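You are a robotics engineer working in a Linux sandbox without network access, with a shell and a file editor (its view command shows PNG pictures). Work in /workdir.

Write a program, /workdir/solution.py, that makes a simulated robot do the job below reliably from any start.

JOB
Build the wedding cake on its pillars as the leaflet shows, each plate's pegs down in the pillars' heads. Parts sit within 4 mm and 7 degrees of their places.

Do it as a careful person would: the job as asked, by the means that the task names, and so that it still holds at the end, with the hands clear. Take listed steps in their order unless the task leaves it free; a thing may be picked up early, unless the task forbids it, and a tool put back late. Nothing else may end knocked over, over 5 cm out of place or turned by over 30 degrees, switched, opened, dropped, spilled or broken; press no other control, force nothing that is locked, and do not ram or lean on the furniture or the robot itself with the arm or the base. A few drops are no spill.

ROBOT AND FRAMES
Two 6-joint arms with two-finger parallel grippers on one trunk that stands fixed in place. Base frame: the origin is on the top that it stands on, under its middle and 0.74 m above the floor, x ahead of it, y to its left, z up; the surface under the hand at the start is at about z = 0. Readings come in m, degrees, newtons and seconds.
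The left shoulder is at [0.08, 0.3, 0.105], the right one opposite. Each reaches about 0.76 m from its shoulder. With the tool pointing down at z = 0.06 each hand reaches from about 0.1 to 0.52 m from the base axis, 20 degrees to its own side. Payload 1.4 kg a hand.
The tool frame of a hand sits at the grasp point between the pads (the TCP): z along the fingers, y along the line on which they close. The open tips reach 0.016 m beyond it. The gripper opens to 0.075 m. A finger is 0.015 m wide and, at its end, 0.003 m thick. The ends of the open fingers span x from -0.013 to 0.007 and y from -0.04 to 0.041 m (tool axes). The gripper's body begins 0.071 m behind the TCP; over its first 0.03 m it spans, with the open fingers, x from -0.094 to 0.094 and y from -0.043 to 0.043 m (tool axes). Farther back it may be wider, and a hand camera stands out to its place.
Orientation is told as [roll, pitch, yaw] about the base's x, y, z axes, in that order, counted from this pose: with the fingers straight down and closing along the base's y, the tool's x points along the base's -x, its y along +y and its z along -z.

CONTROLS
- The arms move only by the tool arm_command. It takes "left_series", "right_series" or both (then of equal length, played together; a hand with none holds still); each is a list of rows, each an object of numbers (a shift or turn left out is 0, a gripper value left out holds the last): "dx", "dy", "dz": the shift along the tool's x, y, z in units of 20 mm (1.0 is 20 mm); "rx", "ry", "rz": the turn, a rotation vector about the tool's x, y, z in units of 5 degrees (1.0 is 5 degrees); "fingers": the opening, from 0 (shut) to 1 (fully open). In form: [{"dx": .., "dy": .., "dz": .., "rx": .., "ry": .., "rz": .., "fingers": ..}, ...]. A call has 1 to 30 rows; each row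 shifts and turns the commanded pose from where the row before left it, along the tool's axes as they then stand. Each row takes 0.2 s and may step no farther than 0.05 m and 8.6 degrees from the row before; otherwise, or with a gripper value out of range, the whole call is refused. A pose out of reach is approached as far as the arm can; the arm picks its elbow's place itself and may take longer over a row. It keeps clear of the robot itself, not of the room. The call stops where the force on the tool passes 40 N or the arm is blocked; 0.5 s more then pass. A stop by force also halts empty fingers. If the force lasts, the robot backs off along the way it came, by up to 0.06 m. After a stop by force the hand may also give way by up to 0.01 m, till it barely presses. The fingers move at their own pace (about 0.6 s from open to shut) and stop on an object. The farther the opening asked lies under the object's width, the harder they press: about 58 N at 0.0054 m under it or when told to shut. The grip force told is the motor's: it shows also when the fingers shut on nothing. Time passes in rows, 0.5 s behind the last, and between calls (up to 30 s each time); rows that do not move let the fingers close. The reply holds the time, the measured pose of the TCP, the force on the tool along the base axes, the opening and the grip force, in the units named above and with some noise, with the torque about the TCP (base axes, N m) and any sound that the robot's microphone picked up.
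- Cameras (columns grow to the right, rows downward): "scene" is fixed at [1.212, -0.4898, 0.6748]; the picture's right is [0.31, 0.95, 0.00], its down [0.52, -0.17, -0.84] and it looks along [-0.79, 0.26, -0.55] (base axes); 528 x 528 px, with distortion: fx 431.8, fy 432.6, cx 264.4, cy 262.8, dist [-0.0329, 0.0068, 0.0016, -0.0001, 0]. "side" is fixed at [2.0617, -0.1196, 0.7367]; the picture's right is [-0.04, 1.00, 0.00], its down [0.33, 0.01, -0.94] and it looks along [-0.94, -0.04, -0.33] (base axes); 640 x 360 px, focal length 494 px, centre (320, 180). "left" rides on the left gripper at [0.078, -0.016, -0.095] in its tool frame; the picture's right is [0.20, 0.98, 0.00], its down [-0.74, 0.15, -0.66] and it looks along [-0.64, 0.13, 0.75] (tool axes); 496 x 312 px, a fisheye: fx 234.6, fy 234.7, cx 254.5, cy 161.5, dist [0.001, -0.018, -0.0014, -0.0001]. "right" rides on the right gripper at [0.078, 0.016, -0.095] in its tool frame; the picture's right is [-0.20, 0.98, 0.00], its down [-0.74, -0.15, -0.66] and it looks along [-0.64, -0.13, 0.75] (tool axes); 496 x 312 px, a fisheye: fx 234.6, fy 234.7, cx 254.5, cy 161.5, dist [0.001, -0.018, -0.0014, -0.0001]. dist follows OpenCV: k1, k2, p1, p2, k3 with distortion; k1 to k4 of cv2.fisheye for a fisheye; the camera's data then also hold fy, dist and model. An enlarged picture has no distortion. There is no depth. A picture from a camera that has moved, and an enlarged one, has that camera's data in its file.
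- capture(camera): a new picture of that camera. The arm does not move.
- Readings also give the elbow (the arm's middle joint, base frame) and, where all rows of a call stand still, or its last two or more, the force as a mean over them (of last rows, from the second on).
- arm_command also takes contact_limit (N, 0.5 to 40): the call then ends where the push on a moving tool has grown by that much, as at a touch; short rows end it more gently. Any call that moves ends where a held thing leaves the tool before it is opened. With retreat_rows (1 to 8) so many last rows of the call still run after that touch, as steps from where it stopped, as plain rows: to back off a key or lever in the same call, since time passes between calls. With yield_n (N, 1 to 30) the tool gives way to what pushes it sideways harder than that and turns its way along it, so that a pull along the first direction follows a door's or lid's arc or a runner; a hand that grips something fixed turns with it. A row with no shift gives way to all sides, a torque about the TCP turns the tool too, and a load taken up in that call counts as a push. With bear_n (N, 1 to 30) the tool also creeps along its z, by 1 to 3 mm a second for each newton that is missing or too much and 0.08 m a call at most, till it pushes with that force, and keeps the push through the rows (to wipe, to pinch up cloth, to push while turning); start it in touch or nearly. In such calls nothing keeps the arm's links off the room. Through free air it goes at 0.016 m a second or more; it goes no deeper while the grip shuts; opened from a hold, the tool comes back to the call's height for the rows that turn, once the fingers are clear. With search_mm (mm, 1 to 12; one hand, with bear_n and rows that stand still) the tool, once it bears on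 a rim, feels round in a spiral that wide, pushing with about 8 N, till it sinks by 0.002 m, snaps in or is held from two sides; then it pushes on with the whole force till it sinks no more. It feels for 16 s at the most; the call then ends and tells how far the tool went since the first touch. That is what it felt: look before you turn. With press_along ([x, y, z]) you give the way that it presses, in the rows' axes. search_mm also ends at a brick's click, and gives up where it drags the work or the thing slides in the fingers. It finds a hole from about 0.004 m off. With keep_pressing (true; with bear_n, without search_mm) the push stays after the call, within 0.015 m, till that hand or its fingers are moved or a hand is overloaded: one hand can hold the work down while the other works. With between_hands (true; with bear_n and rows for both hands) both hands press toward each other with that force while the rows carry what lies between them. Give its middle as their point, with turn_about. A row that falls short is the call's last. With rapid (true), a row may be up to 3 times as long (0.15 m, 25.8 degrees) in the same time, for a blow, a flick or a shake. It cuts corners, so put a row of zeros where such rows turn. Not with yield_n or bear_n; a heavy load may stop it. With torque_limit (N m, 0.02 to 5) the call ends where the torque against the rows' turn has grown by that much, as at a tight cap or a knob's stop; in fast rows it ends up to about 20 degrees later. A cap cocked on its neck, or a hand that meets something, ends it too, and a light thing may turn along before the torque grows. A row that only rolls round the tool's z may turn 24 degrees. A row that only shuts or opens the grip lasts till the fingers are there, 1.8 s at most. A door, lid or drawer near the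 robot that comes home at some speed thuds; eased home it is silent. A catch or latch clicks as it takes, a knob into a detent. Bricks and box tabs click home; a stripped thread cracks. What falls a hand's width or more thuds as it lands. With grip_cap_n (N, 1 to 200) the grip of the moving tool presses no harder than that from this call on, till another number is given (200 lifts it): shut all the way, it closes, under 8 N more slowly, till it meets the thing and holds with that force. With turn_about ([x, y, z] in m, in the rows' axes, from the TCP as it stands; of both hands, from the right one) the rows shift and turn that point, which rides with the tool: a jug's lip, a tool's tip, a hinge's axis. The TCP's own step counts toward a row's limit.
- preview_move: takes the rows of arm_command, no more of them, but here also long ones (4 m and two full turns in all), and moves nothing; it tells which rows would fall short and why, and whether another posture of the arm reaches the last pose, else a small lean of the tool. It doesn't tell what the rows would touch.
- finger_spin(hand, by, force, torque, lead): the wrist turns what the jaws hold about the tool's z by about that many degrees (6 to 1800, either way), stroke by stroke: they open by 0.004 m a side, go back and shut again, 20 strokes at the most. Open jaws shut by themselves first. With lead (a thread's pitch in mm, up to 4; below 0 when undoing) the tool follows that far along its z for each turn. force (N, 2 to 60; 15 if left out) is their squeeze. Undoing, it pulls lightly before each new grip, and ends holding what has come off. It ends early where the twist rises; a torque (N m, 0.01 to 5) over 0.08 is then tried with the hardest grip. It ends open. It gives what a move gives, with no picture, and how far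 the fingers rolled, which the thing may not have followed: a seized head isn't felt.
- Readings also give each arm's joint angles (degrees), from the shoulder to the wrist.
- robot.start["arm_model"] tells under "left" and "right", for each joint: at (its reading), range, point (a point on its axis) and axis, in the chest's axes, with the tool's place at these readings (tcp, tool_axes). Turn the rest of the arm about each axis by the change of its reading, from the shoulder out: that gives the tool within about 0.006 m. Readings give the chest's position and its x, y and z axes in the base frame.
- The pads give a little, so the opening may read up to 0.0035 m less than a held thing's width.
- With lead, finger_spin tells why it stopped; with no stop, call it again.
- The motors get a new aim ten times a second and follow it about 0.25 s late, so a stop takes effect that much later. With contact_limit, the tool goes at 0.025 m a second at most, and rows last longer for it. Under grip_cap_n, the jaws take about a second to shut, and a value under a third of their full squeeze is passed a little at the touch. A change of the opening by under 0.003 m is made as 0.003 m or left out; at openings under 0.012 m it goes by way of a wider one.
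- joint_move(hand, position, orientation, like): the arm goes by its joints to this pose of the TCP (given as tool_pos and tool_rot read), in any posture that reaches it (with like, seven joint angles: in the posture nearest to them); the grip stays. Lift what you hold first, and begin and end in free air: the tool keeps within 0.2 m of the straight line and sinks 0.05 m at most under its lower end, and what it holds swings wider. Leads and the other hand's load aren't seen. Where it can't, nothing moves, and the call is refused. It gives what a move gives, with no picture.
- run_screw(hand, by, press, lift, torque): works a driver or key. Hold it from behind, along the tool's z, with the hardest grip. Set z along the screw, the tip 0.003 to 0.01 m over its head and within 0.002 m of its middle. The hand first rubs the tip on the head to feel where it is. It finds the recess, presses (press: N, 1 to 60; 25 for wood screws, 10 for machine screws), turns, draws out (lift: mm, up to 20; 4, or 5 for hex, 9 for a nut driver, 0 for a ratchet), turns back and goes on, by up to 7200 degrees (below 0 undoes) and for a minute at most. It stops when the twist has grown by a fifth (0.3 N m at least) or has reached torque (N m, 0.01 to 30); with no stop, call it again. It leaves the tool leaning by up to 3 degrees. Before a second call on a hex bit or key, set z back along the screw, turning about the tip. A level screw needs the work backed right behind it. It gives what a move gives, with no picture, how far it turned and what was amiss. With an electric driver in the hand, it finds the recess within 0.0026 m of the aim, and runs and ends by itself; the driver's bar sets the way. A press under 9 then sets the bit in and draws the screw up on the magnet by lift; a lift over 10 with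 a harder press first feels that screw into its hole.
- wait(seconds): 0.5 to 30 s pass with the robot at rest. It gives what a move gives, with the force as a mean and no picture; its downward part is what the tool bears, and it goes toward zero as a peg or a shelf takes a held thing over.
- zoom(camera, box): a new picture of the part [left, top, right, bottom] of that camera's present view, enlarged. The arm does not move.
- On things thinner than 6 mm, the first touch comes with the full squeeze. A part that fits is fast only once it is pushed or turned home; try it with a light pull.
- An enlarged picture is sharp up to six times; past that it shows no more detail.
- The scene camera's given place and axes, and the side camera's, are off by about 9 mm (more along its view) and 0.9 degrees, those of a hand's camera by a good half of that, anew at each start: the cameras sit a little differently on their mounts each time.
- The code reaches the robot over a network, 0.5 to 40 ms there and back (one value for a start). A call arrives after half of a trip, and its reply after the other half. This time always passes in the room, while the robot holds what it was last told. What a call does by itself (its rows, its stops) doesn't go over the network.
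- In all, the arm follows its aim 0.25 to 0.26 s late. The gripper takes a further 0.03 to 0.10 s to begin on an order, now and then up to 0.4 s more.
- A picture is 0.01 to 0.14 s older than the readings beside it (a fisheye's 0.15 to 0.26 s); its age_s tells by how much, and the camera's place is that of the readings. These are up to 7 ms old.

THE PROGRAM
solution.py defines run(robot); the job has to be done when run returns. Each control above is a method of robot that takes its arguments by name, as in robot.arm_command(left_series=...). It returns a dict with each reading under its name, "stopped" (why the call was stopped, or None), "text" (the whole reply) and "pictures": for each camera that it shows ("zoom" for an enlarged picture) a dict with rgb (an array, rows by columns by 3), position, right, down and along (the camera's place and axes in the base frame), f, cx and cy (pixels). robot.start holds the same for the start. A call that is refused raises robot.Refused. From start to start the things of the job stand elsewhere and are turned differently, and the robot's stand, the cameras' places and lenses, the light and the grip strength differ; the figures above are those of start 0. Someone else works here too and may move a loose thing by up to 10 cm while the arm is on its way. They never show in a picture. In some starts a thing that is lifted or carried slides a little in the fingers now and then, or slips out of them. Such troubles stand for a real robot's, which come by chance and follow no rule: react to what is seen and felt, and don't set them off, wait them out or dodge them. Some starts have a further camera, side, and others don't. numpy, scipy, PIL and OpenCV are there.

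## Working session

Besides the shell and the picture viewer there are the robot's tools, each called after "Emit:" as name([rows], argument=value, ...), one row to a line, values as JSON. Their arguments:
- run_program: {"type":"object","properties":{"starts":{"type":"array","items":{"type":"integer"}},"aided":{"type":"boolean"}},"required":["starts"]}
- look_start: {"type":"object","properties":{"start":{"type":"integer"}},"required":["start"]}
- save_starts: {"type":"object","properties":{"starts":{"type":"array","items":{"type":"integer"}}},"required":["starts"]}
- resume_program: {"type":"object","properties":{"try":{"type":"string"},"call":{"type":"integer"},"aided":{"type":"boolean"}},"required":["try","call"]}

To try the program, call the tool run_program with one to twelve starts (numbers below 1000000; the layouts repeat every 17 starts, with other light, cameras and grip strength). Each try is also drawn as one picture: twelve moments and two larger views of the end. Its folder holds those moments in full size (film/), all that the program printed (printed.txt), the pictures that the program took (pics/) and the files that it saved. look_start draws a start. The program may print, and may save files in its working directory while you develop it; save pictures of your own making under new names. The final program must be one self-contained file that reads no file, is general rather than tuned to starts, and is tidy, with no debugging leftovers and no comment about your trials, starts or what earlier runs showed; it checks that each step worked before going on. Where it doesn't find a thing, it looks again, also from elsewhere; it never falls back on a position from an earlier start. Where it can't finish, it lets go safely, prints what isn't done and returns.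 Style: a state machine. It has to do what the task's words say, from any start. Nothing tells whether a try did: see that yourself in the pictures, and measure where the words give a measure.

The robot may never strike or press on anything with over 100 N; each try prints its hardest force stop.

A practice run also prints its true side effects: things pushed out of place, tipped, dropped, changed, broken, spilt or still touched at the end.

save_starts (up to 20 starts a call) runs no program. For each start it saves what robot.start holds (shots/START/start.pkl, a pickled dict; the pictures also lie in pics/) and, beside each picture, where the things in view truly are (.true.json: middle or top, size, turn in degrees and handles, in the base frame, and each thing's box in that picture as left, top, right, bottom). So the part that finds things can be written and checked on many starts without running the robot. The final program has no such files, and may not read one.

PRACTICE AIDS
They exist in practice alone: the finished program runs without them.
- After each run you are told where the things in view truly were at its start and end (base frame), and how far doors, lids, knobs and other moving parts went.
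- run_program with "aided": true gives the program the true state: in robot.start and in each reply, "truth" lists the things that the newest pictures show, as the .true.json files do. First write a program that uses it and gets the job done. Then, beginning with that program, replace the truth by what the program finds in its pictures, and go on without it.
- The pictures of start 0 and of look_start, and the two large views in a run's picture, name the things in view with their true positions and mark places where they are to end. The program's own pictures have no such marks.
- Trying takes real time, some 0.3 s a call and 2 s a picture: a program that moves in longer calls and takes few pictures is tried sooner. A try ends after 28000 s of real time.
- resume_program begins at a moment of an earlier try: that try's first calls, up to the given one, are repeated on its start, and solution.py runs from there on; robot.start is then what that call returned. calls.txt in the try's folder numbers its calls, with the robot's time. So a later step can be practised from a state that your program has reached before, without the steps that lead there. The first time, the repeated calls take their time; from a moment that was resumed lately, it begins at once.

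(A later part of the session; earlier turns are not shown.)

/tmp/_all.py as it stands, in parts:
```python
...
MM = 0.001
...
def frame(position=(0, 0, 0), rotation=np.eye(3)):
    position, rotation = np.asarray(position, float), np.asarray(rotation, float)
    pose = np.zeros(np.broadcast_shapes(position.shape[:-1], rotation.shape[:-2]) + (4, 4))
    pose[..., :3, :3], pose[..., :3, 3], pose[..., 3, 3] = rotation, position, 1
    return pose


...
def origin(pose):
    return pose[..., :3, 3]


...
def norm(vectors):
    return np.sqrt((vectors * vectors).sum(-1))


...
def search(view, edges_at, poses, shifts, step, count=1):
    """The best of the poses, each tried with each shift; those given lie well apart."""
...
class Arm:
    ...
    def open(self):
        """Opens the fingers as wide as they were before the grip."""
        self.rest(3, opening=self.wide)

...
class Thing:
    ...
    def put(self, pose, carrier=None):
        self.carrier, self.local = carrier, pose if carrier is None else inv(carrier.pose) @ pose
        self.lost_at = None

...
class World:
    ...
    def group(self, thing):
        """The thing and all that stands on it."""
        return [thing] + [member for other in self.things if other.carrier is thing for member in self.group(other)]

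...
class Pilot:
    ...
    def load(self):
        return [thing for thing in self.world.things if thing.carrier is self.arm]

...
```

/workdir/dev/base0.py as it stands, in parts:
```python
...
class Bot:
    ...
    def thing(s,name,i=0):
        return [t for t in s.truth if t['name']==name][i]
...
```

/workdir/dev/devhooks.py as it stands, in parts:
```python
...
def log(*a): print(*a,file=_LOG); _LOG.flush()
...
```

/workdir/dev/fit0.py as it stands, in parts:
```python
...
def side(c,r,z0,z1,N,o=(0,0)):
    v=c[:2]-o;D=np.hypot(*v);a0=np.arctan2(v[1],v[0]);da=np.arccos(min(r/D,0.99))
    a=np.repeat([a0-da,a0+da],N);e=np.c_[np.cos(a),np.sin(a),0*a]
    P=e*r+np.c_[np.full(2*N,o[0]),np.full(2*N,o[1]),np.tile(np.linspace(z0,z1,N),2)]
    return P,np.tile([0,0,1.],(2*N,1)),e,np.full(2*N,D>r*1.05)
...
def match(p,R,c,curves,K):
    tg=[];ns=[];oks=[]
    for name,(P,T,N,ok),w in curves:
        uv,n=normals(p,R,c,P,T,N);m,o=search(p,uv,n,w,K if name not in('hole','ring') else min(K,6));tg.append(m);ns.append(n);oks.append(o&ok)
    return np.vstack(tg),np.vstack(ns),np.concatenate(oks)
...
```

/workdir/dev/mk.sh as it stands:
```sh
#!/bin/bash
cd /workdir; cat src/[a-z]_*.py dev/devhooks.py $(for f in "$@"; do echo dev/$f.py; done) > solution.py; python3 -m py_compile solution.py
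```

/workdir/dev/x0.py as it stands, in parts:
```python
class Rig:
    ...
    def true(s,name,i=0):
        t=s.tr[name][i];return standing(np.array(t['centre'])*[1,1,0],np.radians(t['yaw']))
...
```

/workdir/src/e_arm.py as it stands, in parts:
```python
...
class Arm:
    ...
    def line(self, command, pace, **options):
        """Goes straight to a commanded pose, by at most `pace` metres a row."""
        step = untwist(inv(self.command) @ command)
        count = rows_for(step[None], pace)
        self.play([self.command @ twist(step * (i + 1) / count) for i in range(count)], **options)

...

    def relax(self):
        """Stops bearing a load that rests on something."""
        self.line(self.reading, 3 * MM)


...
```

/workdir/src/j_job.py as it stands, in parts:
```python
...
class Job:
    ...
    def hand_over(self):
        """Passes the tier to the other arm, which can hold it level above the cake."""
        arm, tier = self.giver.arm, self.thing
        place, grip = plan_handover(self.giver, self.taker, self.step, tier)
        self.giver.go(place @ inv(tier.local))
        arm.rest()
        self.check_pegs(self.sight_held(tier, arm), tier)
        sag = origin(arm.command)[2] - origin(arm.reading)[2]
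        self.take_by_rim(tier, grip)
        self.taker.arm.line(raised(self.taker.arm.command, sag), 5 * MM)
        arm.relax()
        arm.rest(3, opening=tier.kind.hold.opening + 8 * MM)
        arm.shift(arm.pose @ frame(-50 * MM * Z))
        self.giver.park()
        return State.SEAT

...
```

```bash
cd /workdir; grep "truth moved" runs/01[3-8]_*/log.txt | grep -E "block|leaflet|bottom" | cut -c1-200 | head -20; echo; grep -c "not unmoved" runs/01[78]_*/log.txt | tr '\n' ' '; echo; grep -h "not unmoved" runs/01[78]_*/log.txt | sort | uniq -c; ls runs/017_start17 | grep -v -E "jpg|pkl"; head -c 1500 runs/017_start17/calls.txt; cat runs/017_start2[0-8]/printed.txt | cut -c1-200
```

```text
runs/016_start3/log.txt:   ## truth moved leaflet (array([ 0.395, -0.592,  0.133]), 135.0) -> [ 0.391 -0.593  0.133] 136.0 tilt 0 t 482.1
runs/016_start5/log.txt:   ## truth moved leaflet (array([ 0.284, -0.515,  0.133]), 139.0) -> [ 0.283 -0.525  0.133] 140.0 tilt 0 t 140.3
runs/017_start19/log.txt:   ## truth moved trimmings block (array([ 0.115, -0.123,  0.016]), 134.0) -> [ 0.12  -0.123  0.016] 135.0 tilt 0 t 919.2

runs/017_start17/log.txt:1 runs/017_start18/log.txt:1 runs/017_start19/log.txt:5 runs/017_start20/log.txt:2 runs/017_start21/log.txt:0 runs/017_start22/log.txt:1 runs/017_start23/log.txt:2 runs/017_start24/log.txt:0 runs/017_start25/log.txt:0 runs/017_start26/log.txt:1 runs/017_start27/log.txt:1 runs/017_start28/log.txt:2 runs/018_start34/log.txt:1 runs/018_start35/log.txt:1 runs/018_start36/log.txt:0 runs/018_start37/log.txt:1 runs/018_start38/log.txt:0 runs/018_start39/log.txt:1 runs/018_start40/log.txt:1 runs/018_start41/log.txt:1 runs/018_start42/log.txt:2 runs/018_start43/log.txt:1 runs/018_start44/log.txt:1 runs/018_start45/log.txt:0 
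      1    not unmoved pillar block
     19    not unmoved top tier
      6    not unmoved trimmings block
calls.txt
film
film.png
log.txt
pics
printed.txt
solution.py
1 1.4 s arm_command
2 3.6 s arm_command
3 5.1 s arm_command
4 7.4 s arm_command
5 7.4 s zoom
6 7.7 s zoom
7 8.8 s zoom
8 9.2 s zoom
9 10.6 s zoom
10 11.0 s zoom
11 12.6 s zoom
12 14.1 s zoom
13 14.5 s zoom
14 14.8 s zoom
15 20.6 s zoom
16 23.1 s zoom
17 28.9 s zoom
18 34.1 s zoom
19 39.6 s zoom
20 43.7 s zoom
21 51.7 s zoom
22 55.0 s arm_command
23 55.7 s arm_command
24 55.7 s zoom
25 57.1 s zoom
26 60.9 s arm_command
27 61.6 s arm_command
28 61.6 s zoom
29 62.3 s zoom
30 64.4 s arm_command
31 65.1 s arm_command
32 65.1 s zoom
33 65.7 s zoom
34 72.2 s arm_command
35 72.9 s arm_command
36 73.0 s zoom
37 79.2 s arm_command
38 80.0 s arm_command
39 80.0 s zoom
40 83.1 s arm_command
41 83.8 s arm_command
42 83.8 s zoom
43 88.7 s arm_command
44 89.4 s arm_command
45 89.4 s zoom
46 95.9 s arm_command
47 96.6 s arm_command
48 96.7 s zoom
49 100.5 s arm_command
50 100.5 s zoom
51 100.9 s zoom
52 105.2 s arm_command
53 105.9 s arm_command
54 105.9 s zoom
55 108.0 s zoom
56 113.7 s arm_command
57 114.4 s arm_command
58 114.4 s zoom
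59 115.7 s zoom
60 121.1 s arm_command
61 121.8 s arm_command
62 121.8 s zoom
63 122.6 s zoom
64 124.4 s arm_command
65 125.2 s arm_command
66 125.2 s zoom
67 131.2 s arm_command
68 132.0 s arm_command
69 132.0 s zoom
70 134.5 s arm_command
71 135.2 s arm_command
72 135.2 s zoom
73 141.8 s arm_command
74 142.5 s arm_command
75 142.5 s zoom
76 147.3 s arm_command
77 148.0 s arm_command
78 148.0 s zoom
79 153.2 s arm_command
80 153.2 s zoom
81 153.5 s zoom
82 Trouble in SEAT: a pose is out of the right arm's reach.
The cake is built.
The cake is built.
Trouble in HAND_OVER: the top tier is not where it was.
Trouble in HAND_OVER: the top tier is not where it was.
Trouble in SEAT: the top tier is not to be seen in the fingers.
Trouble in SEAT: the top tier is not to be seen in the fingers.
Trouble in SEAT: the top tier is not to be seen in the fingers.
Trouble in SEAT: the top tier is not to be seen in the fingers.
Trouble in SEAT: the top tier is not to be seen in the fingers.
Trouble in SEAT: the top tier is not to be seen in the fingers.
Not done: top tier, heart topper
Trouble in NUDGE: the top tier has been moved.
The cake is built.
Trouble in HAND_OVER: a pose is out of the left arm's reach.
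The cake is built.
The cake is built.
The cake is built.
The cake is built.
Trouble in SEAT: the right arm stopped: stopped in row 8 (right hand): the held thing left the tool; the commanded pose is now the measured one.
Not done: heart topper
```

```bash
cd /workdir; grep -l "has been moved" runs/01[3-8]_*/printed.txt; for f in $(grep -l "has been moved" runs/017_*/printed.txt); do d=$(dirname $f); grep -B14 "TROUBLE nudge" $d/log.txt | cut -c1-220; done; grep -B8 -A3 "left the tool" runs/017_start28/log.txt | cut -c1-220 | head -40
```

```text
runs/017_start19/printed.txt
runs/017_start23/printed.txt
   076_check_tall_pillar_right s=0.79 n=164 [ 378.4 -116.    72.1] yaw 100.0 lean 0.31 d [-0.3 -0.5 -0.1] [-0.12  0.31  0.  ] TRUE [ 8. -6.  0.] yaw -79.0 tilt 0 
== survey 4 t 380.7 cpu 102
    route right 1 [  0. -20.  70.  65.  90.   0.]
      play10  right t 383.8 p [ 347.4 -305.7  417.2] read-cmd [3.7 0.9 2.7] [-0.38  0.2   0.08] F [-0.4, 1.4, -3.4] T [0.0, -0.09, -0.02] w 0.0382 0.0 
== choose 4 t 383.8 cpu 102
== clear_way 4 t 383.8 cpu 102
    PLAN NUDGE 7.6 slope 70.0 head -30.0 up 0.0 ('top tier', 0.07)
== nudge 4 t 383.8 cpu 110
    route right 1 [ -9.   7. 100.  54.  96.  17.]
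   ## truth moved top cake tier (array([ 0.466, -0.398,  0.031]), 140.0) -> [ 0.481 -0.456  0.031] 142.0 tilt 0 t 394.5
      play10 56 right t 394.5 p [ 409.9 -363.6  111.3] read-cmd [ 2.3 -0.3  0.3] [0.03 0.16 0.18] F [-5.3, 1.0, -3.0] T [-0.03, -0.06, -0.05] w 0.0562 0.0 
   not unmoved top tier
   ## truth moved top cake tier (array([ 0.481, -0.456,  0.031]), 142.0) -> [ 0.482 -0.461  0.031] 143.0 tilt 0 t 394.5
   077_nudge_top_tier_scene s=0.90 n=271 [ 494.4 -467.4    0.6] yaw 82.6 lean 0.04 d [ 16.4 -63.4   0.6] [ 0.01 -0.03  2.37] TRUE [12. -6.  1.] yaw 143.0 tilt 0 
!! TROUBLE nudge the top tier has been moved
      play6 0 right t 752.8 p [135.8  -0.3  51.9] read-cmd [-0.9  2.3  1.5] [ 0.49  0.08 -0.07] F [-0.5, 0.0, 0.3] T [0.04, 0.02, 0.01] w 0.0205 16.1 
      play5  right t 754.3 p [136.1  -1.5  79.1] read-cmd [-1.2  1.6 -0.1] [ 0.22  0.08 -0.14] F [-0.1, 0.0, -2.1] T [0.05, 0.01, 0.0] w 0.0205 16.1 
      play5  right t 756.7 p [137.5  -1.  121.8] read-cmd [-0.   1.4  0.9] [ 0.09  0.   -0.16] F [-2.2, -1.8, -2.1] T [0.04, -0.07, 0.06] w 0.0205 16.4 
      play1  right t 757.5 p [137.   -0.9 122. ] read-cmd [-0.4  1.5  1.1] [0.09 0.   0.04] F [-1.4, -1.5, -1.3] T [0.0, -0.02, 0.01] w 0.0205 16.2 
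   130_pick_heart_topper_right s=0.73 n=139 [134.8   3.7 100.5] yaw 109.9 lean 6.83 d [ 0.7 -0.6 -1.6] [-5.06 -4.8  -0.1 ] TRUE [ -3. -22.   2.] yaw 109.0 tilt 8 inhand [13.2 -0.3 17.7]
== seat 9 t 757.5 cpu 141
    route right 2 [20. -2. 69. 61. 87.  3.]
      play26  right t 761.0 p [207.8  11.5 242.3] read-cmd [0. 0. 0.] [0. 0. 0.] F [-1.2, -0.3, -0.1] T [-0.02, -0.01, -0.02] w 0.0 3.7 
!! TROUBLE seat the right arm stopped: stopped in row 8 (right hand): the held thing left the tool; the commanded pose is now the measured one
== recover 9 t 761.0 cpu 142
      play3 36 right t 762.4 p [207.6  11.5 242.4] read-cmd [-0.2  0.   0.1] [-0.   0.   0.1] F [-0.4, -0.7, 0.8] T [-0.02, 0.01, 0.03] w 0.0359 0.1 
      play3 24 left t 763.5 p [335.4 282.5 403.9] read-cmd [1.4 1.6 0.2] [-0.08 -0.2  -0.08] F [-1.0, -1.4, -2.4] T [0.02, -0.02, 0.04] w 0.0243 0.1 
```

```bash
cd /workdir; cat runs/017_start19/printed.txt | cut -c1-200; grep -B10 "has been moved" runs/017_start19/log.txt | cut -c1-220 | head -40; grep -h "inhand" runs/01[78]_*/log.txt | awk '{print}' | sed 's/.*_\(pick\|seat\|hand_over\|pinch\)_/\1 /' | python3 -c "
import sys,re
import numpy as np
big=[]
for l in sys.stdin:
    m=re.search(r' d \[(.*?)\] \[(.*?)\]',l)
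    if not m: continue
    d=np.array(m.group(1).split(),float);r=np.array(m.group(2).split(),float)
    if l.startswith('seat') and (np.linalg.norm(d)>2.5 or np.linalg.norm(r)>3): print(l[:170].rstrip())
" | head -50
```

```text
Trouble in PICK: the fingers did not close on the rose posy.
Trouble in PICK: no grip on the rose posy can be reached.
Trouble in PICK: no grip on the rose posy can be reached.
Trouble in PICK: the trimmings block has been moved.
Trouble in PICK: the fingers did not close on the heart topper.
Trouble in PICK: the fingers did not close on the heart topper.
Trouble in PICK: the fingers did not close on the heart topper.
Trouble in CHECK: the heart topper does not sit in its place.
Trouble in PICK: the left arm stopped: stopped in row 4 (left hand): the held thing left the tool; the commanded pose is now the measured one.
Not done: heart topper
   046_survey_trimmings_block_scene s=0.60 n=84 [263.5 123.1 -15.7] yaw 147.0 lean 0.15 d [-2.5 -1.9  0.2] [ 0.18 -0.1  -4.38]  
== choose 0 t 174.9 cpu 57
== pick 0 t 174.9 cpu 57
    route right 1 [56. 27. 71. 51. 94.  8.]
      play17 58 right t 181.4 p [323.1  88.6 133.6] read-cmd [-0.8  0.5  1.6] [0.05 0.04 0.17] F [-4.6, -8.3, -4.3] T [0.05, 0.0, 0.06] w 0.058 0.0 
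   not unmoved trimmings block
   047_pick_trimmings_block_scene s=0.60 n=288 [ 102.  -124.1   -5.4] yaw 133.7 lean 0.67 d [-184.2 -236.7   -5.4] [  0.02  -0.67 -13.35] TRUE [-13.  -1.  14.] yaw 134.0 tilt 0 
   048_pick_trimmings_block_scene s=0.32 n=277 [ 36.5 -71.8  -5.8] yaw -28.5 lean 2.41 d [-249.6 -184.4   -5.8] [   2.83   -2.38 -175.45] TRUE [-80.  52.  13.] yaw 134.0 tilt 0 
   049_pick_trimmings_block_scene s=0.27 n=286 [ 74.8 -82.5   8.7] yaw -13.1 lean 2.95 d [-211.4 -195.1    8.7] [   2.38    3.44 -160.06] TRUE [-41.  39.  28.] yaw 134.0 tilt 0 
   050_pick_trimmings_block_scene s=0.85 n=85 [252.3 132.3  -6.9] yaw 146.7 lean 1.75 d [-33.9  19.7  -6.9] [-0.05  1.74 -0.27] TRUE [138. 255.  12.] yaw 134.0 tilt 0 
!! TROUBLE pick the trimmings block has been moved
seat heart_topper_right s=0.62 n=143 [ 366.6 -145.   299.7] yaw 12.3 lean 5.59 d [-2.7 -0.2 -0.6] [-0.6   5.35  0.16] TRUE [-7. 12. -1.] yaw 14.0 tilt 2 inhand [13.1  1.5
seat heart_topper_right s=0.67 n=141 [ 370.8 -144.6  301. ] yaw 12.4 lean 4.56 d [2.6 0.2 0.6] [ 0.52 -4.86 -0.  ] TRUE [-6. 12. -1.] yaw 14.0 tilt 7 inhand [11.2  1.1 16
seat heart_topper_right s=0.60 n=138 [ 355.  -127.1  322.1] yaw 8.2 lean 0.89 d [-0.4 -2.5  0.2] [-0.08 -0.42 -0.34] TRUE [-2. 22. -1.] yaw 8.0 tilt 3 inhand [ 9.7  0.7 1
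seat rose_posy_left s=0.85 n=67 [ 383.  -161.6  116.5] yaw 148.1 lean 0.46 d [ 1.1 -1.2 -1.9] [0.29 0.06 0.  ] TRUE [-0. -3. -3.] yaw -24.0 tilt 1 inhand [19.  -0.1 25.8]
seat tall_pillar_left s=0.71 n=162 [ 361.4 -105.7  119.6] yaw 158.7 lean 3.93 d [-1.4  2.4  1.2] [3.36 2.18 0.02] TRUE [-3. -1. -0.] yaw -30.0 tilt 4 inhand [26.   0.1 38
seat heart_topper_right s=0.72 n=138 [ 376.5 -162.3  321.9] yaw 11.1 lean 2.62 d [-8.7  0.1  0.9] [-1.67 -3.04 -7.36] TRUE [-1.  1. -1.] yaw 11.0 tilt 4 inhand [12.9  0.9
seat heart_topper_right s=0.62 n=125 [ 380.3 -161.9  320.1] yaw -36.5 lean 1.54 d [ 0.3 -1.2  0.3] [-0.61  1.04  5.24] TRUE [ 1.  0. -0.] yaw -42.0 tilt 1 inhand [12.6  0
seat short_pillar_right s=0.96 n=162 [ 331.8 -194.7  228.5] yaw 105.2 lean 3.75 d [-0.9 -1.1  0.4] [ 0.5  -3.47 -0.05] TRUE [ 2. -6.  0.] yaw -93.0 tilt 4 inhand [22.   0
seat heart_topper_right s=0.71 n=125 [ 351.3 -167.6  320.2] yaw -41.4 lean 1.37 d [-1.  -0.4 -0.4] [-0.39  0.85  3.08] TRUE [ 4. -5. -0.] yaw -45.0 tilt 1 inhand [13.   0
seat heart_topper_right s=0.77 n=125 [ 352.5 -166.1  320.2] yaw 7.7 lean 0.66 d [-0.3  1.3 -0.8] [ 0.61 -0.37 -6.79] TRUE [ 2. -4.  1.] yaw 7.0 tilt 1 inhand [13.3  1.5 1
seat middle_tier_left s=0.79 n=214 [ 400.1 -140.9  153.3] yaw 146.8 lean 1.10 d [-3.2  0.  -0. ] [0.87 0.1  0.55] TRUE [0. 8. 2.] yaw 147.0 tilt 1 inhand [ 3.2 14.  87.6]
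seat short_pillar_right s=0.87 n=116 [ 433.9 -142.1  229.9] yaw 86.1 lean 2.53 d [-2.9 -0.2  1.4] [-0.23  2.38  0.  ] TRUE [-3.  8. -0.] yaw -96.0 tilt 3 inhand [21.   0.
seat top_tier_left s=0.33 n=236 [ 357.6 -193.1  246.9] yaw -106.2 lean 1.76 d [ 2.4  3.2 -0.9] [ 1.51 -1.47  0.03] TRUE [-8.  7. -0.] yaw -166.0 tilt 0 inhand [  0.7 -15.
seat top_tier_left s=0.48 n=236 [ 361.5 -194.   248.1] yaw -106.1 lean 1.74 d [ 1.8  2.4 -0.3] [ 1.01 -1.07 -0.1 ] TRUE [-8.  7.  0.] yaw -166.0 tilt 1 inhand [  0.3 -15.
seat top_tier_left s=0.34 n=240 [ 363.2 -193.9  225.8] yaw -106.0 lean 3.82 d [ 3.   2.2 -2.6] [ 1.7  -2.88 -0.26] TRUE [-7.  8. -2.] yaw -166.0 tilt 1 inhand [  2.7 -17.
seat top_tier_left s=0.40 n=236 [ 361.  -195.4  246.6] yaw -106.7 lean 2.39 d [ 2.8  2.5 -2.2] [ 0.88 -1.67 -0.47] TRUE [-6.  9. -2.] yaw -166.0 tilt 1 inhand [  2.3 -17.
seat top_tier_left s=0.39 n=237 [ 362.8 -192.7  225.3] yaw -107.0 lean 3.35 d [ 2.4  3.1 -1.9] [ 2.22 -2.11 -0.99] TRUE [-7.  9. -1.] yaw -167.0 tilt 1 inhand [  0.8 -16.
seat heart_topper_right s=0.69 n=136 [ 393.4 -167.2  320.9] yaw 5.2 lean 0.53 d [-2.2  0.8 -0. ] [ 0.39 -0.67 -3.52] TRUE [10. -7. -1.] yaw 6.0 tilt 2 inhand [ 9.8  0.9 1
seat middle_tier_left s=0.87 n=215 sh=0.85 [ 366.8 -153.   151.4] yaw 132.0 lean 0.85 d [ 5.4 -2.1 -1.9] [0.87 0.26 2.24] TRUE [ 3. -8. -2.] yaw 132.0 tilt 0 inhand [-4.9
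seat heart_topper_right s=0.87 n=119 sh=0.77 [ 360.6 -148.6  323.5] yaw 0.3 lean 0.92 d [-0.3  2.7  0.5] [0.11 0.56 0.01] TRUE [-0. -9. -1.] yaw 1.0 tilt 1 inhand [29.1
seat tall_pillar_right s=0.87 n=159 sh=0.85 [ 310.8 -206.2  118. ] yaw 25.0 lean 3.16 d [ 0.3  0.4 -0.7] [ 1.31 -2.8  -0.  ] TRUE [-3. -6. -0.] yaw -93.0 tilt 3 inhand [2
seat heart_topper_right s=0.84 n=116 sh=0.74 [ 353.2 -168.4  320.3] yaw 5.5 lean 3.42 d [ 3.2 -0.2 -0.4] [ 0.33 -4.32 -0.03] TRUE [-1. -7. -0.] yaw 6.0 tilt 4 inhand [29.
seat tall_pillar_right s=0.59 n=129 sh=0.95 [ 354.  -126.9  117. ] yaw -7.2 lean 0.45 d [ 0.9 -1.2 -2.2] [ 0.31  0.25 -0.  ] TRUE [-11.   6.  -3.] yaw -75.0 tilt 1 inhand
seat middle_tier_left s=0.80 n=305 sh=0.82 [ 367.4 -181.3  148.3] yaw 131.9 lean 0.82 d [ 0.3 -2.7 -1.2] [ 0.38  0.29 -0.74] TRUE [-9.  8.  5.] yaw 132.0 tilt 1 inhand [
seat short_pillar_right s=0.85 n=144 sh=0.83 [ 343.4 -196.6  234.6] yaw 21.8 lean 1.90 d [ 2.7  0.9 -0.2] [ 0.12 -1.7   0.02] TRUE [-13.   5.  -1.] yaw -89.0 tilt 2 inhan
seat heart_topper_right s=0.47 n=111 sh=0.72 [ 370.6 -181.2  322.2] yaw 1.8 lean 1.27 d [ 6.  -1.4 -0.6] [-0.48  0.58 -0.  ] TRUE [-7.  6. -3.] yaw 2.0 tilt 2 inhand [27.
seat rose_posy_right s=0.47 n=45 sh=1.00 [ 385.7 -180.2  147.3] yaw -6.0 lean 25.80 d [ 5.1  1.4 28.2] [  0.23 -25.92   0.98] TRUE [  4. -13.  33.] yaw -107.0 tilt 12 inh
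seat rose_posy_right s=0.20 n=30 sh=0.71 [ 391.3 -185.4   83.3] yaw -6.4 lean 0.57 d [ 11.9  -4.5 -15.9] [ 0.63 -0.29  0.  ] TRUE [ 35. -19.   5.] yaw -93.0 tilt 66 inhan
seat rose_posy_right s=0.27 n=48 sh=1.00 [ 384.6 -182.7  115. ] yaw 24.0 lean 3.40 d [ 4.7 -0.1 -4. ] [ 0.06  3.07 -0.02] TRUE [23. -4. 16.] yaw -63.0 tilt 66 inhand [-5.
```

```bash
cd /workdir; ls runs/018_start37/film | head -40; ls runs/018_start37/pics | tail -8; python3 - <<'E'
import glob,json,numpy as np
for d in sorted(glob.glob('/workdir/runs/01[78]_*')):
    fs=sorted(glob.glob(d+'/pics/*.true.json'))
    if not fs: print(d,'no true');continue
    last={}
    for f in fs[-12:]:
        for t in json.load(open(f))['things']: last[t['name']]=t
    b,m,t=[np.array(last[k+' cake tier']['centre']) if k+' cake tier' in last else np.zeros(3) for k in('bottom','middle','top')]
    print(d[-8:],((m-b)*1e3).round(),((t-m)*1e3).round(),((t-b)*1e3).round())
E
```

```text
00_0s.png
01_50s.png
02_95s.png
03_124s.png
04_181s.png
05_243s.png
06_340s.png
07_483s.png
08_665s.png
09_777s.png
10_914s.png
11_1037s.png
907_zoom.json
907_zoom.png
909_zoom.json
909_zoom.png
910_zoom.json
910_zoom.png
911_zoom.json
911_zoom.png
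/workdir/runs/017_start17 no true
/workdir/runs/017_start18 no true
/workdir/runs/017_start19 no true
/workdir/runs/017_start20 no true
/workdir/runs/017_start21 no true
/workdir/runs/017_start22 no true
/workdir/runs/017_start23 no true
/workdir/runs/017_start24 no true
/workdir/runs/017_start25 no true
/workdir/runs/017_start26 no true
/workdir/runs/017_start27 no true
/workdir/runs/017_start28 no true
/workdir/runs/018_start34 no true
/workdir/runs/018_start35 no true
/workdir/runs/018_start36 no true
/workdir/runs/018_start37 no true
/workdir/runs/018_start38 no true
/workdir/runs/018_start39 no true
/workdir/runs/018_start40 no true
/workdir/runs/018_start41 no true
/workdir/runs/018_start42 no true
/workdir/runs/018_start43 no true
/workdir/runs/018_start44 no true
/workdir/runs/018_start45 no true
```

```bash
cd /workdir; python3 - <<'E'
import glob,re,numpy as np
for d in sorted(glob.glob('/workdir/runs/01[78]_*')):
    L=open(d+'/log.txt').read().split('\n');o=[]
    def P(l):
        m=re.search(r'\[([^\]]*)\] yaw',l);t=re.search(r'TRUE \[([^\]]*)\]',l)
        p=np.array(m.group(1).split(),float);return p,(p-np.array(t.group(1).split(),float) if t else p*np.nan)
    for i,l in enumerate(L):
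        for a,b in (('bottom','middle'),('middle','top')):
            if f'_check_{b}_tier' in l and f'_check_{a}_tier' in L[i-1]:
                (p,pt),(q,qt)=P(L[i-1]),P(l);o.append(f'{b[:3]} seen {(q-p)[:2].round(1)} true {(qt-pt)[:2].round(1)}')
    print(d[-8:],*o,sep=' | ')
E
grep -A32 "== seat 8" runs/018_start37/log.txt | cut -c1-210
```

```text
_start17 | mid seen [-0.1 -0.4] true [-0.1 -0.4] | top seen [-1.1 -0.2] true [-2.1 -0.2]
_start18 | mid seen [1.7 0.2] true [1.7 2.2] | top seen [-1.3  0. ] true [-2.3  0. ]
_start19 | mid seen [-0.4 -1.3] true [-1.4 -1.3] | top seen [2.8 1.1] true [0.8 2.1]
_start20 | mid seen [-0.6 -0.6] true [-0.6  0.4] | top seen [ 0.4 -1.7] true [-0.6  0.3]
_start21 | mid seen [1.8 0.8] true [0.8 1.8] | top seen [-0.1 -0.5] true [-1.1  0.5]
_start22 | mid seen [-0.6  0. ] true [-1.6  1. ]
_start23 | mid seen [0.8 0.8] true [0.8 0.8] | top seen [2.  1.4] true [0.  2.4]
_start24 | mid seen [ 0.2 -0.5] true [-1.8  0.5] | top seen [ 0.6 -0.7] true [2.6 0.3]
_start25 | mid seen [-0.3 -3.1] true [-1.3 -3.1] | top seen [ 1.8 -2.2] true [ 0.8 -1.2]
_start26 | mid seen [-0.7  0.2] true [ 0.3 -0.8] | top seen [ 0.3 -0.4] true [1.3 0.6]
_start27 | mid seen [0.8 0.1] true [-0.2  0.1] | top seen [0.1 0.5] true [0.1 0.5]
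_start28 | mid seen [-0.5  0.3] true [-0.5  1.3] | top seen [-0.1 -1.1] true [-1.1 -0.1]
_start34 | mid seen [ 0.6 -0.7] true [1.6 0.3] | top seen [-0.7  0.3] true [-0.7  0.3]
_start35 | mid seen [1.6 1.1] true [1.6 2.1] | top seen [-0.6  0.2] true [-0.6  1.2]
_start36
_start37 | mid seen [0.7 0.9] true [1.7 0.9] | top seen [-0.9  0.4] true [-1.9  1.4]
_start38
_start39 | mid seen [-0.2 -0.4] true [-1.2  1.6] | top seen [ 1.5 -0.8] true [-0.5 -0.8]
_start40 | mid seen [-0.1 -1.3] true [0.9 1.7] | top seen [2.6 0. ] true [0.6 1. ]
_start41 | mid seen [ 1.2 -0.3] true [2.2 1.7] | top seen [-0.4  0.5] true [-2.4  1.5]
_start42 | mid seen [-2.1 -0.3] true [-2.1 -0.3] | top seen [-0.5 -0.6] true [-1.5 -0.6]
_start43 | mid seen [0.9 0. ] true [1.9 0. ] | top seen [3.8 0.7] true [1.8 1.7]
_start44
_start45
== seat 8 t 895.1 cpu 191
    route left 1 [-57.  -1. 126. -32.  77. -91.]
      play12  left t 898.1 p [ 308.5 -126.7  266.4] read-cmd [ -1.6   1.1 -10.6] [ 1.9   1.11 -0.17] F [1.9, -1.6, 1.4] T [0.13, 0.17, -0.05] w 0.0046 50.7 
      play1  left t 898.9 p [ 311.1 -126.7  262.8] read-cmd [ -0.4   2.2 -10. ] [1.98 0.79 0.08] F [-0.7, -1.0, 1.9] T [0.13, 0.13, 0.06] w 0.0046 50.5 
      play1  left t 899.6 p [ 309.3 -128.5  262. ] read-cmd [ -0.9   1.3 -10. ] [1.75 0.69 0.06] F [1.2, 0.1, 0.2] T [0.1, 0.07, -0.04] w 0.0046 50.6 
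      play1  left t 900.3 p [ 309.7 -128.2  261.9] read-cmd [ -0.9   0.9 -10. ] [1.6  0.55 0.2 ] F [0.2, -0.4, -1.7] T [0.01, 0.07, -0.02] w 0.0046 51.3 
      play1  left t 901.1 p [ 309.7 -128.2  262. ] read-cmd [-0.9  0.9 -9.9] [1.6  0.55 0.2 ] F [0.5, -0.9, -1.4] T [0.04, 0.05, 0.01] w 0.0046 50.8 
   142_seat_middle_tier_left s=0.70 n=752 sh=1.00 [ 349.5 -168.5  116.5] yaw 135.5 lean 0.62 d [-0.4 -0.6  1.1] [-0.17  0.53  0.72] TRUE [-2. -7. -0.] yaw 135.0 tilt 0 
   143_seat_top_tier_left s=0.83 n=183 sh=0.83 [ 350.5 -169.8  247.6] yaw -105.5 lean 0.29 d [ 0.2 -1.1 -0.1] [ 0.35  0.17 -0.47] TRUE [-0. -8.  1.] yaw -105.0 tilt 1 inhand [ 0.9 14.5 58.3]
      play3  left t 902.8 p [ 309.7 -128.3  243.5] read-cmd [-0.8  0.7 -9.5] [ 2.13  0.61 -0.08] F [0.8, -0.1, -0.3] T [0.12, 0.07, -0.01] w 0.0046 50.6 
      play1  left t 903.5 p [ 309.3 -127.2  243.1] read-cmd [-0.9  1.1 -9.5] [1.93 0.92 0.03] F [-0.1, 1.5, 0.7] T [0.11, 0.05, -0.05] w 0.0046 50.8 
      play1  left t 904.2 p [ 309.3 -127.2  243. ] read-cmd [-0.9  1.1 -9.6] [1.93 0.92 0.03] F [0.1, 0.9, 0.6] T [0.12, 0.09, 0.01] w 0.0046 50.9 
   144_seat_middle_tier_left s=0.80 n=637 sh=0.84 [ 349.1 -168.9  116.4] yaw 135.3 lean 0.42 d [-0.4 -0.4 -0.1] [-0.12 -0.23 -0.21] TRUE [-3. -8. -0.] yaw 135.0 tilt 0 
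   145_seat_top_tier_left s=0.83 n=183 sh=0.83 [ 350.2 -168.1  228.3] yaw -104.4 lean 0.92 d [-0.4  0.1  0.1] [-0.01 -0.04  0.07] TRUE [-1. -8.  0.] yaw -104.0 tilt 0 inhand [ 1.1 14.4 57.9]
      play2  left t 905.8 p [ 310.1 -127.2  238.1] read-cmd [ 0.3  1.5 -9.2] [1.73 0.86 0.35] F [0.1, 0.1, 0.8] T [0.1, 0.07, 0.02] w 0.0046 51.2 
      play1  left t 906.6 p [ 308.7 -128.1  238.1] read-cmd [ 0.   0.8 -8.8] [1.67 0.89 0.17] F [1.5, -2.4, -1.3] T [0.02, 0.03, 0.02] w 0.0046 52.0 
      play2  left t 907.5 p [ 308.8 -126.7  232.8] read-cmd [-0.1  1.7 -8.6] [1.61 0.96 0.08] F [-0.1, 0.3, 1.4] T [0.12, 0.06, 0.03] w 0.0046 51.1 
      play1  left t 908.2 p [ 308.7 -126.8  232.8] read-cmd [-0.3  2.3 -8.5] [1.58 1.02 0.02] F [-0.1, -0.1, 1.1] T [0.03, 0.09, 0.02] w 0.0046 51.0 
      play2  left t 909.1 p [ 309.4 -128.2  226.8] read-cmd [ 0.1  1.7 -9.4] [ 1.6   0.89 -0.16] F [-0.5, -0.5, 1.8] T [0.15, 0.14, 0.03] w 0.0046 51.0 
      play1  left t 909.9 p [ 307.8 -128.1  226.8] read-cmd [ -1.    1.1 -10.1] [1.75 0.8  0.11] F [1.7, 0.0, -3.0] T [0.01, 0.0, -0.05] w 0.0046 51.2 
      play4  left t 911.2 p [ 306.6 -127.   226. ] read-cmd [-1.2  1.1 -0.8] [ 0.07 -0.07 -0.1 ] F [-0.4, 0.9, 0.2] T [0.05, 0.01, -0.03] w 0.0046 50.8 
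      play3 24 left t 912.5 p [ 306.6 -126.9  226.1] read-cmd [-1.2  1.2 -0.7] [ 0.07 -0.07 -0.1 ] F [-0.4, 0.2, -0.6] T [0.0, 0.02, 0.02] w 0.0235 0.0 
      play5  left t 914.1 p [270.4 -91.4 225. ] read-cmd [-1.4  2.  -1.7] [ 0.04 -0.12 -0.2 ] F [1.1, 0.0, -0.4] T [-0.06, -0.01, -0.05] w 0.0235 0.1 
== check 8 t 914.1 cpu 192
      play1  left t 914.8 p [270.  -91.7 225. ] read-cmd [-1.8  1.7 -1.7] [ 0.04 -0.12 -0.3 ] F [1.1, 1.3, -1.3] T [0.0, -0.02, -0.04] w 0.0235 0.0 
   146_check_middle_tier_left s=0.73 n=633 sh=0.82 [ 350.  -169.   115.7] yaw 134.9 lean 0.23 d [ 0.9 -0.2 -0.7] [ 0.13 -0.16 -0.46] TRUE [-2. -8. -1.] yaw 135.0 tilt 0 
   147_check_top_tier_left s=0.83 n=196 sh=0.82 [ 349.1 -168.6  211.5] yaw -105.1 lean 0.70 d [-0.6 -0.  -0.9] [ 0.47  0.23 -0.42] TRUE [-1. -9.  0.] yaw -105.0 tilt 0 
== survey 9 t 914.8 cpu 193
    route left 2 [  0. -20.  70.  65.  90.   0.]
      play20  left t 921.2 p [331.6 292.2 427.9] read-cmd [-1.8 -0.2 -1.7] [-0.34 -0.1   0.27] F [-1.3, -2.0, -4.5] T [-0.02, -0.09, 0.1] w 0.0235 0.0 
== choose 9 t 921.2 cpu 195
== pick 9 t 921.2 cpu 195
    PICK right 7.6 hold (0.036000000000000004, 0) spin -15.0 tilt 55.0 loose False
```

```bash
cd /workdir; python3 - <<'E'
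import glob,re,numpy as np
np.set_printoptions(precision=1,suppress=True,linewidth=200,sign=' ')
R=[]
for d in sorted(glob.glob('/workdir/runs/01[78]_*')):
    L=open(d+'/log.txt').read().split('\n')
    def V(l): return [np.array(x.replace(',',' ').split(),float) for x in re.findall(r'\[([^\]]*)\]',l)]
    for i,l in enumerate(L):
        if re.match('== check (4|8) ',l) and 'play3 24 left' in L[i-2]:
            a,b,c=V(L[i-4]),V(L[i-3]),V(L[i-2])
            j=max(k for k in range(i) if 'inhand' in L[k]);t,cr=V(L[j])[0],V(L[j-1])[0];tool=V(L[j-2])[0]
            want=tool+cr-t
            seen=(V(L[i+3])[0]-V(L[i+2])[0])[:2]
            print(d[-2:],l[9],'miss',(a[0]-want)[:2],'r-c',a[1],a[2],'relax',(b[0]-a[0]),'r-c',b[1],'open',(c[0]-b[0]),'end',(c[0]-want)[:2],'seen',seen)
            R.append(np.r_[(a[0]-want)[:2],a[1][:2],(c[0]-a[0])[:2],(c[0]-want)[:2],seen])
R=np.array(R);print(R.mean(0),R.std(0));np.set_printoptions(precision=2);print(np.corrcoef(R.T))
E
```

```text
17 4 miss [-1.  -0.4] r-c [-0.6 -0.1 -6.1] [ 1.3  1.3  0. ] relax [ 0.  -0.1 -1.7] r-c [ 0.1 -0.2 -1.7] open [-0.3  0.4  1.5] end [-1.3 -0.1] seen [-0.1 -0.4]
17 8 miss [ 0.  -0.3] r-c [-0.1 -2.2 -8.9] [ 1.9  0.9  0.1] relax [-0.2 -0.1 -1.7] r-c [-0.1 -0.3 -1.7] open [-0.5 -0.2  0.3] end [-0.7 -0.6] seen [-1.1 -0.2]
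18 4 miss [ 0.7 -0.4] r-c [ 0.3 -0.4 -5.9] [ 0.7  0.9 -0.3] relax [-0.7 -1.1 -0.7] r-c [-0.6 -1.2 -0.7] open [-0.1  0.1  0.3] end [-0.1 -1.4] seen [ 1.7  0.2]
18 8 miss [-0.1  0.7] r-c [-0.5 -0.9 -8.3] [ 2.1  0.8 -0.2] relax [-0.6 -0.1 -3.2] r-c [-0.6 -0.3 -3.1] open [-0.2 -0.3  1.8] end [-0.9  0.3] seen [-1.3  0. ]
19 4 miss [ 0.1  0. ] r-c [ 2.   0.1 -6.3] [ 0.9  1.3 -0.2] relax [ 1.2 -0.6 -2.4] r-c [ 1.3 -0.7 -2.4] open [-0.1  0.1  0.9] end [ 1.2 -0.5] seen [-0.4 -1.3]
19 8 miss [ 0.5 -0.4] r-c [ 2.5 -0.5 -6.8] [ 1.8  0.2 -0.1] relax [ 2.   0.9 -1.2] r-c [ 2.   0.8 -1.2] open [-0.2 -0.1  0. ] end [ 2.3  0.4] seen [ 2.8  1.1]
20 4 miss [-0.8  0. ] r-c [-0.9 -0.  -6.8] [ 1.2  1.8  0.1] relax [-0.4 -0.1 -1. ] r-c [-0.4 -0.1 -1.1] open [ 0.   0.1  1. ] end [-1.2  0. ] seen [-0.6 -0.6]
20 8 miss [ 0.5 -1.4] r-c [ 0.5  0.4 -4.9] [ 1.3  0.9 -0. ] relax [-0.1  0.   0.1] r-c [-0.1  0.   0.1] open [ 0.3  0.   0.7] end [ 0.7 -1.4] seen [ 0.4 -1.7]
21 4 miss [-1.   0.1] r-c [-0.7 -0.1 -8.9] [ 1.4  1.7 -0.1] relax [ 0.1  0.6 -0.8] r-c [ 0.1  0.6 -0.8] open [ 0.  -0.1  0.2] end [-0.9  0.6] seen [ 1.8  0.8]
21 8 miss [ 1.2 -0.2] r-c [ 0.1 -0.2 -8.3] [ 1.8  0.5 -0. ] relax [-0.5 -0.1 -1.9] r-c [-0.5 -0.2 -1.9] open [ 0.4  0.1  0.5] end [ 1.1 -0.2] seen [-0.1 -0.5]
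22 4 miss [-0.7 -0.7] r-c [  0.1  -0.2 -13.6] [ 2.8  2.2 -0.1] relax [-1.5  0.9 -2.2] r-c [-1.5  0.8 -2.1] open [ 0.  -0.5  2.6] end [-2.2 -0.3] seen [-0.6  0. ]
23 4 miss [ 0.6  0.2] r-c [ -0.2   0.7 -12.6] [ 1.9  3.8 -0.2] relax [-0.1  0.4 -2.8] r-c [-0.1  0.4 -2.8] open [-0.9 -0.5 -0.1] end [-0.4  0.1] seen [ 0.8  0.8]
23 8 miss [ 1.3  1.1] r-c [-1.1 -0.2 -4.9] [ 1.9  0.8 -0.2] relax [-1.1 -0.1 -1.8] r-c [-1.1 -0.1 -1.8] open [ 0.  -0.2  0.1] end [ 0.2  0.8] seen [ 2.   1.4]
24 4 miss [ 0.  1.] r-c [  2.3   0.7 -19.8] [ 5.   1.4  0.6] relax [ 1.6 -0.3 -2.2] r-c [ 1.6 -0.3 -2.2] open [ 1.1  0.5  2.2] end [ 2.7  1.2] seen [ 0.2 -0.5]
24 8 miss [-0.4  0.2] r-c [ 2.2  0.3 -2.7] [ 0.8  1.2  0.1] relax [ 1.7  0.3  0.2] r-c [ 1.7  0.3  0.2] open [-0.1 -0.1  0.4] end [ 1.2  0.4] seen [ 0.6 -0.7]
25 4 miss [ 0.4 -0.6] r-c [ -0.1  -1.6 -18. ] [ 3.8  2.1 -0.1] relax [-0.7 -1.7 -3.2] r-c [-0.7 -1.8 -3.1] open [ 0.  -0.1  1. ] end [-0.3 -2.4] seen [-0.3 -3.1]
25 8 miss [ 1.2 -0.7] r-c [ 0.6 -2.  -8.7] [ 1.4  1.   0.1] relax [ 0.4 -1.7 -1. ] r-c [ 0.4 -1.8 -1. ] open [-0.2 -0.1  0. ] end [ 1.4 -2.5] seen [ 1.8 -2.2]
26 4 miss [-0.3  0.2] r-c [ -0.    0.3 -11.4] [ 1.5  3.9 -0.3] relax [-0.6 -0.2 -2. ] r-c [-0.5 -0.3 -2. ] open [ 0.  -0.1  0.3] end [-0.9 -0.1] seen [-0.7  0.2]
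26 8 miss [-0.  -0.4] r-c [-0.4  0.3 -4.9] [ 0.8  1.3 -0. ] relax [-0.3  0.2 -2. ] r-c [-0.2  0.1 -2. ] open [ 0.  -0.1  0.3] end [-0.3 -0.3] seen [ 0.3 -0.4]
27 4 miss [-0.1  0.3] r-c [-0.7 -0.6 -5.4] [ 0.9  1.2  0.1] relax [-0.2 -0.4 -2. ] r-c [-0.2 -0.5 -2.1] open [-0.2 -0.2 -0.1] end [-0.5 -0.3] seen [ 0.8  0.1]
27 8 miss [ 0.6  0.1] r-c [ -0.2  -0.8 -10.7] [ 1.8  0.7  0.1] relax [-0.3 -0.1 -1.1] r-c [-0.2 -0.1 -1.1] open [ 0.2  0.   0.3] end [ 0.5  0. ] seen [ 0.1  0.5]
28 4 miss [-0.   0.2] r-c [-1.   0.3 -6.9] [ 0.9  1.  -0.3] relax [-0.5  0.6 -1.6] r-c [-0.5  0.5 -1.7] open [-0.2 -0.1  0.2] end [-0.7  0.7] seen [-0.5  0.3]
28 8 miss [ 0.7 -0.2] r-c [ 0.6  0.1 -9.5] [ 2.   1.  -0.1] relax [ 0.1  0.7 -2.8] r-c [ 0.1  0.6 -2.8] open [ 0.1  0.1  1.3] end [ 0.9  0.6] seen [-0.1 -1.1]
34 4 miss [-0.1 -0.9] r-c [ 0.6 -1.4 -7.3] [ 1.1  0.7 -0.2] relax [-1.  -1.  -2.2] r-c [-1.  -1.1 -2.3] open [ 0.6 -0.1  0.7] end [-0.5 -2. ] seen [ 0.6 -0.7]
34 8 miss [-0.1  0. ] r-c [ -0.7  -0.4 -10.1] [ 1.8  1.  -0.1] relax [-1.2 -0.5 -1.2] r-c [-1.2 -0.5 -1.2] open [ 0.1  0.  -0.1] end [-1.2 -0.5] seen [-0.7  0.3]
35 4 miss [ 0.3 -0.4] r-c [ -4.1   3.2 -15.5] [ 2.4  2.7 -0.3] relax [-1.2  1.6 -3.4] r-c [-1.2  1.6 -3.2] open [-2.5  1.7 -6.1] end [-3.4  2.9] seen [ 1.6  1.1]
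35 8 miss [-0.4 -0.2] r-c [  0.5  -0.5 -20.4] [ 3.5  2.6 -0.1] relax [-0.8  1.7 -0.9] r-c [-0.8  1.6 -1. ] open [-0.4  0.7 -9.5] end [-1.6  2.2] seen [-0.6  0.2]
37 4 miss [ 0.6  0.3] r-c [-0.6  1.  -8.2] [ 1.   1.3 -0.2] relax [ 0.3  1.4 -2.4] r-c [ 0.3  1.4 -2.4] open [-0.2 -0.2 -0.1] end [ 0.7  1.5] seen [ 0.7  0.9]
37 8 miss [-0.4 -0.1] r-c [ -1.    1.1 -10.1] [ 1.8  0.8  0.1] relax [-1.2  1.1 -0.8] r-c [-1.2  1.1 -0.8] open [ 0.   0.1  0.1] end [-1.6  1.1] seen [-0.9  0.4]
39 4 miss [ 0.2  0.3] r-c [ -0.1  -0.8 -13.1] [ 2.7  2.  -0.2] relax [-1.2  0.  -2.2] r-c [-1.2 -0.  -2.2] open [ 0.   0.   1.3] end [-1.   0.3] seen [-0.2 -0.4]
39 8 miss [ 0.7  0.4] r-c [-0.3 -0.2 -7. ] [ 1.9  0.3  0.1] relax [-0.8 -0.6 -1.1] r-c [-0.8 -0.7 -1.1] open [ 0.1  0.   0.8] end [ 0.  -0.2] seen [ 1.5 -0.8]
40 4 miss [-1.7  0.2] r-c [ -0.2  -0.4 -12.7] [ 1.7  3.9 -0.1] relax [-0.7 -0.3 -2.7] r-c [-0.7 -0.3 -2.7] open [ 0.7 -0.1  2.6] end [-1.7 -0.2] seen [-0.1 -1.3]
40 8 miss [ 0.6 -0.3] r-c [ 0.3 -0.8 -8.8] [ 2.   0.9  0.1] relax [-0.1 -1.1 -1.9] r-c [-0.1 -1.1 -1.9] open [ 0.4  0.   1.1] end [ 0.9 -1.4] seen [ 2.6  0. ]
41 4 miss [ 0.1 -0.7] r-c [-0.4  0.5 -6.9] [ 1.3  1.   0.1] relax [-0.7  0.7 -1.2] r-c [-0.7  0.7 -1.2] open [ 0.2  0.   0. ] end [-0.4 -0. ] seen [ 1.2 -0.3]
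41 8 miss [ 0.2  0.2] r-c [ -0.8   0.  -10.1] [ 1.9  0.9 -0.1] relax [-1.   0.4 -1.3] r-c [-1.1  0.4 -1.3] open [ 0.   0.   0.1] end [-0.8  0.6] seen [-0.4  0.5]
42 4 miss [-8.4 -8.6] r-c [ 0.5  0.1 -2.1] [ 0.2  0.2  0.1] relax [-300.7  118.5 -143.2] r-c [ 0.4 -0.2  0.1] open [ 300.6 -118.2  141.4] end [-8.5 -8.3] seen [-2.1 -0.3]
42 8 miss [ 0.6  0.6] r-c [  0.4   0.6 -10.2] [ 2.   0.7 -0.1] relax [ 0.6  0.5 -0.6] r-c [ 0.6  0.5 -0.6] open [-0.2 -0.1  0.5] end [ 1.  1.] seen [-0.5 -0.6]
43 4 miss [-0.7 -0.7] r-c [-0.2 -1.5 -9.8] [ 1.3  3.5 -0.1] relax [ 0.2 -0.8 -3.6] r-c [ 0.2 -0.9 -3.6] open [-0.4 -0.6  2.7] end [-0.9 -2.1] seen [ 0.9  0. ]
43 8 miss [ 0.8 -1.1] r-c [ 1.  -1.6 -8.7] [ 1.9  1.   0.2] relax [ 0.6  0.  -0.4] r-c [ 0.6 -0.1 -0.4] open [ 0.3  0.1  0.1] end [ 1.7 -1. ] seen [ 3.8  0.7]
[-0.1 -0.3 -0.  -0.2 -0.3  0.  -0.4 -0.3  0.4 -0.2] [ 1.5  1.4  1.1  1.   1.   1.   1.8  1.7  1.2  0.9]
[[ 1.    0.84 -0.03 -0.07 -0.01 -0.09  0.82  0.65  0.46  0.03]
 [ 0.84  1.   -0.09  0.04  0.   -0.01  0.69  0.83  0.22  0.12]
 [-0.03 -0.09  1.   -0.38  0.86 -0.32  0.47 -0.26  0.08 -0.31]
 [-0.07  0.04 -0.38  1.   -0.24  0.72 -0.19  0.44 -0.09  0.33]
 [-0.01  0.    0.86 -0.24  1.   -0.29  0.57 -0.16  0.2  -0.24]
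 [-0.09 -0.01 -0.32  0.72 -0.29  1.   -0.24  0.55 -0.08  0.5 ]
 [ 0.82  0.69  0.47 -0.19  0.57 -0.24  1.    0.45  0.49 -0.11]
 [ 0.65  0.83 -0.26  0.44 -0.16  0.55  0.45  1.    0.14  0.38]
 [ 0.46  0.22  0.08 -0.09  0.2  -0.08  0.49  0.14  1.    0.26]
 [ 0.03  0.12 -0.31  0.33 -0.24  0.5  -0.11  0.38  0.26  1.  ]]
```

```bash
cd /workdir; cat > /tmp/ed.py <<'E'
def sub(f,a,b):
    f='/workdir/src/'+f;s=open(f).read(); assert s.count(a)==1,(f,a,s.count(a)); open(f,'w').write(s.replace(a,b))
E
python3 - <<'E'
exec(open('/tmp/ed.py').read())
sub('e_arm.py','''    def relax(self):
        """Stops bearing a load that rests on something."""
        self.line(self.reading, 3 * MM)
''','''    def relax(self, in_place=False):
        """Stops bearing a load that rests on something. To leave one that can slide in place,
        the command keeps its lead to the side."""
        lead = (origin(self.command) - origin(self.reading)) * [1, 1, 0] * in_place
        self.line(frame(lead) @ self.reading, 3 * MM)
''')
sub('j_job.py','''        arm.relax()
        thing.put(carrier.pose @ seat, carrier)
''','''        arm.relax(in_place=tier)
        thing.put(carrier.pose @ seat, carrier)
''')
E
dev/mk.sh trace; cd dev;  export OMP_NUM_THREADS=1 OPENBLAS_NUM_THREADS=1; (python3 t15.py 2 9 > /tmp/a.txt &  python3 t15.py 11 16 > /tmp/b.txt; wait); cat /tmp/a.txt /tmp/b.txt
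```

```text
2 41s r0:l40/3 t0:r30/3 t0:r30/3 t0:l40/3 NUDGE top 7.7 0.1 h-15.0 | mid e30/5.2 gap17 seat 2.5 k0 s0:r40/3 s0:r40/3 s0:r40/3 | top e30/4.8 gap17 seat 2.5 k120 h0:r55/8 spin-15 yaw-130 T:l85/3 -25 T:l75/2 -25
9 43s r0:l40/3 t0:r30/3 t0:r30/3 t0:l30/3 NUDGE top 8.3 0.1 h-15.0 | mid e30/5.8 gap11 seat 2.7 k120 s0:r40/3 s0:r40/3 s0:r40/3 | top e30/4.8 gap17 seat 2.5 k120 h0:r55/8 spin-20 yaw-130 T:l85/3 -25 T:l75/2 -25
11 41s r0:r30/3 t0:r30/3 t0:r30/3 t0:r30/3 NUDGE top 9.1 0.04 h-30.0 | mid e30/7.1 gap15 seat 3.3 k120 s0:r40/3 s0:r40/3 s0:r40/3 | top e30/4.8 gap17 seat 2.5 k120 h0:r55/7 spin-20 yaw-130 T:l85/3 -25 T:l75/2 -25
16 32s r0:l40/3 t0:r30/3 t0:r30/3 t0:r30/3 | mid e30/5.5 gap10 seat 2.3 k0 s0:r40/3 s0:r40/3 s0:r40/3 | top e30/7.3 gap7 seat 2.5 k120 h0:r55/8 spin-20 yaw-130 T:l75/3 -25 T:l75/2 -25
```

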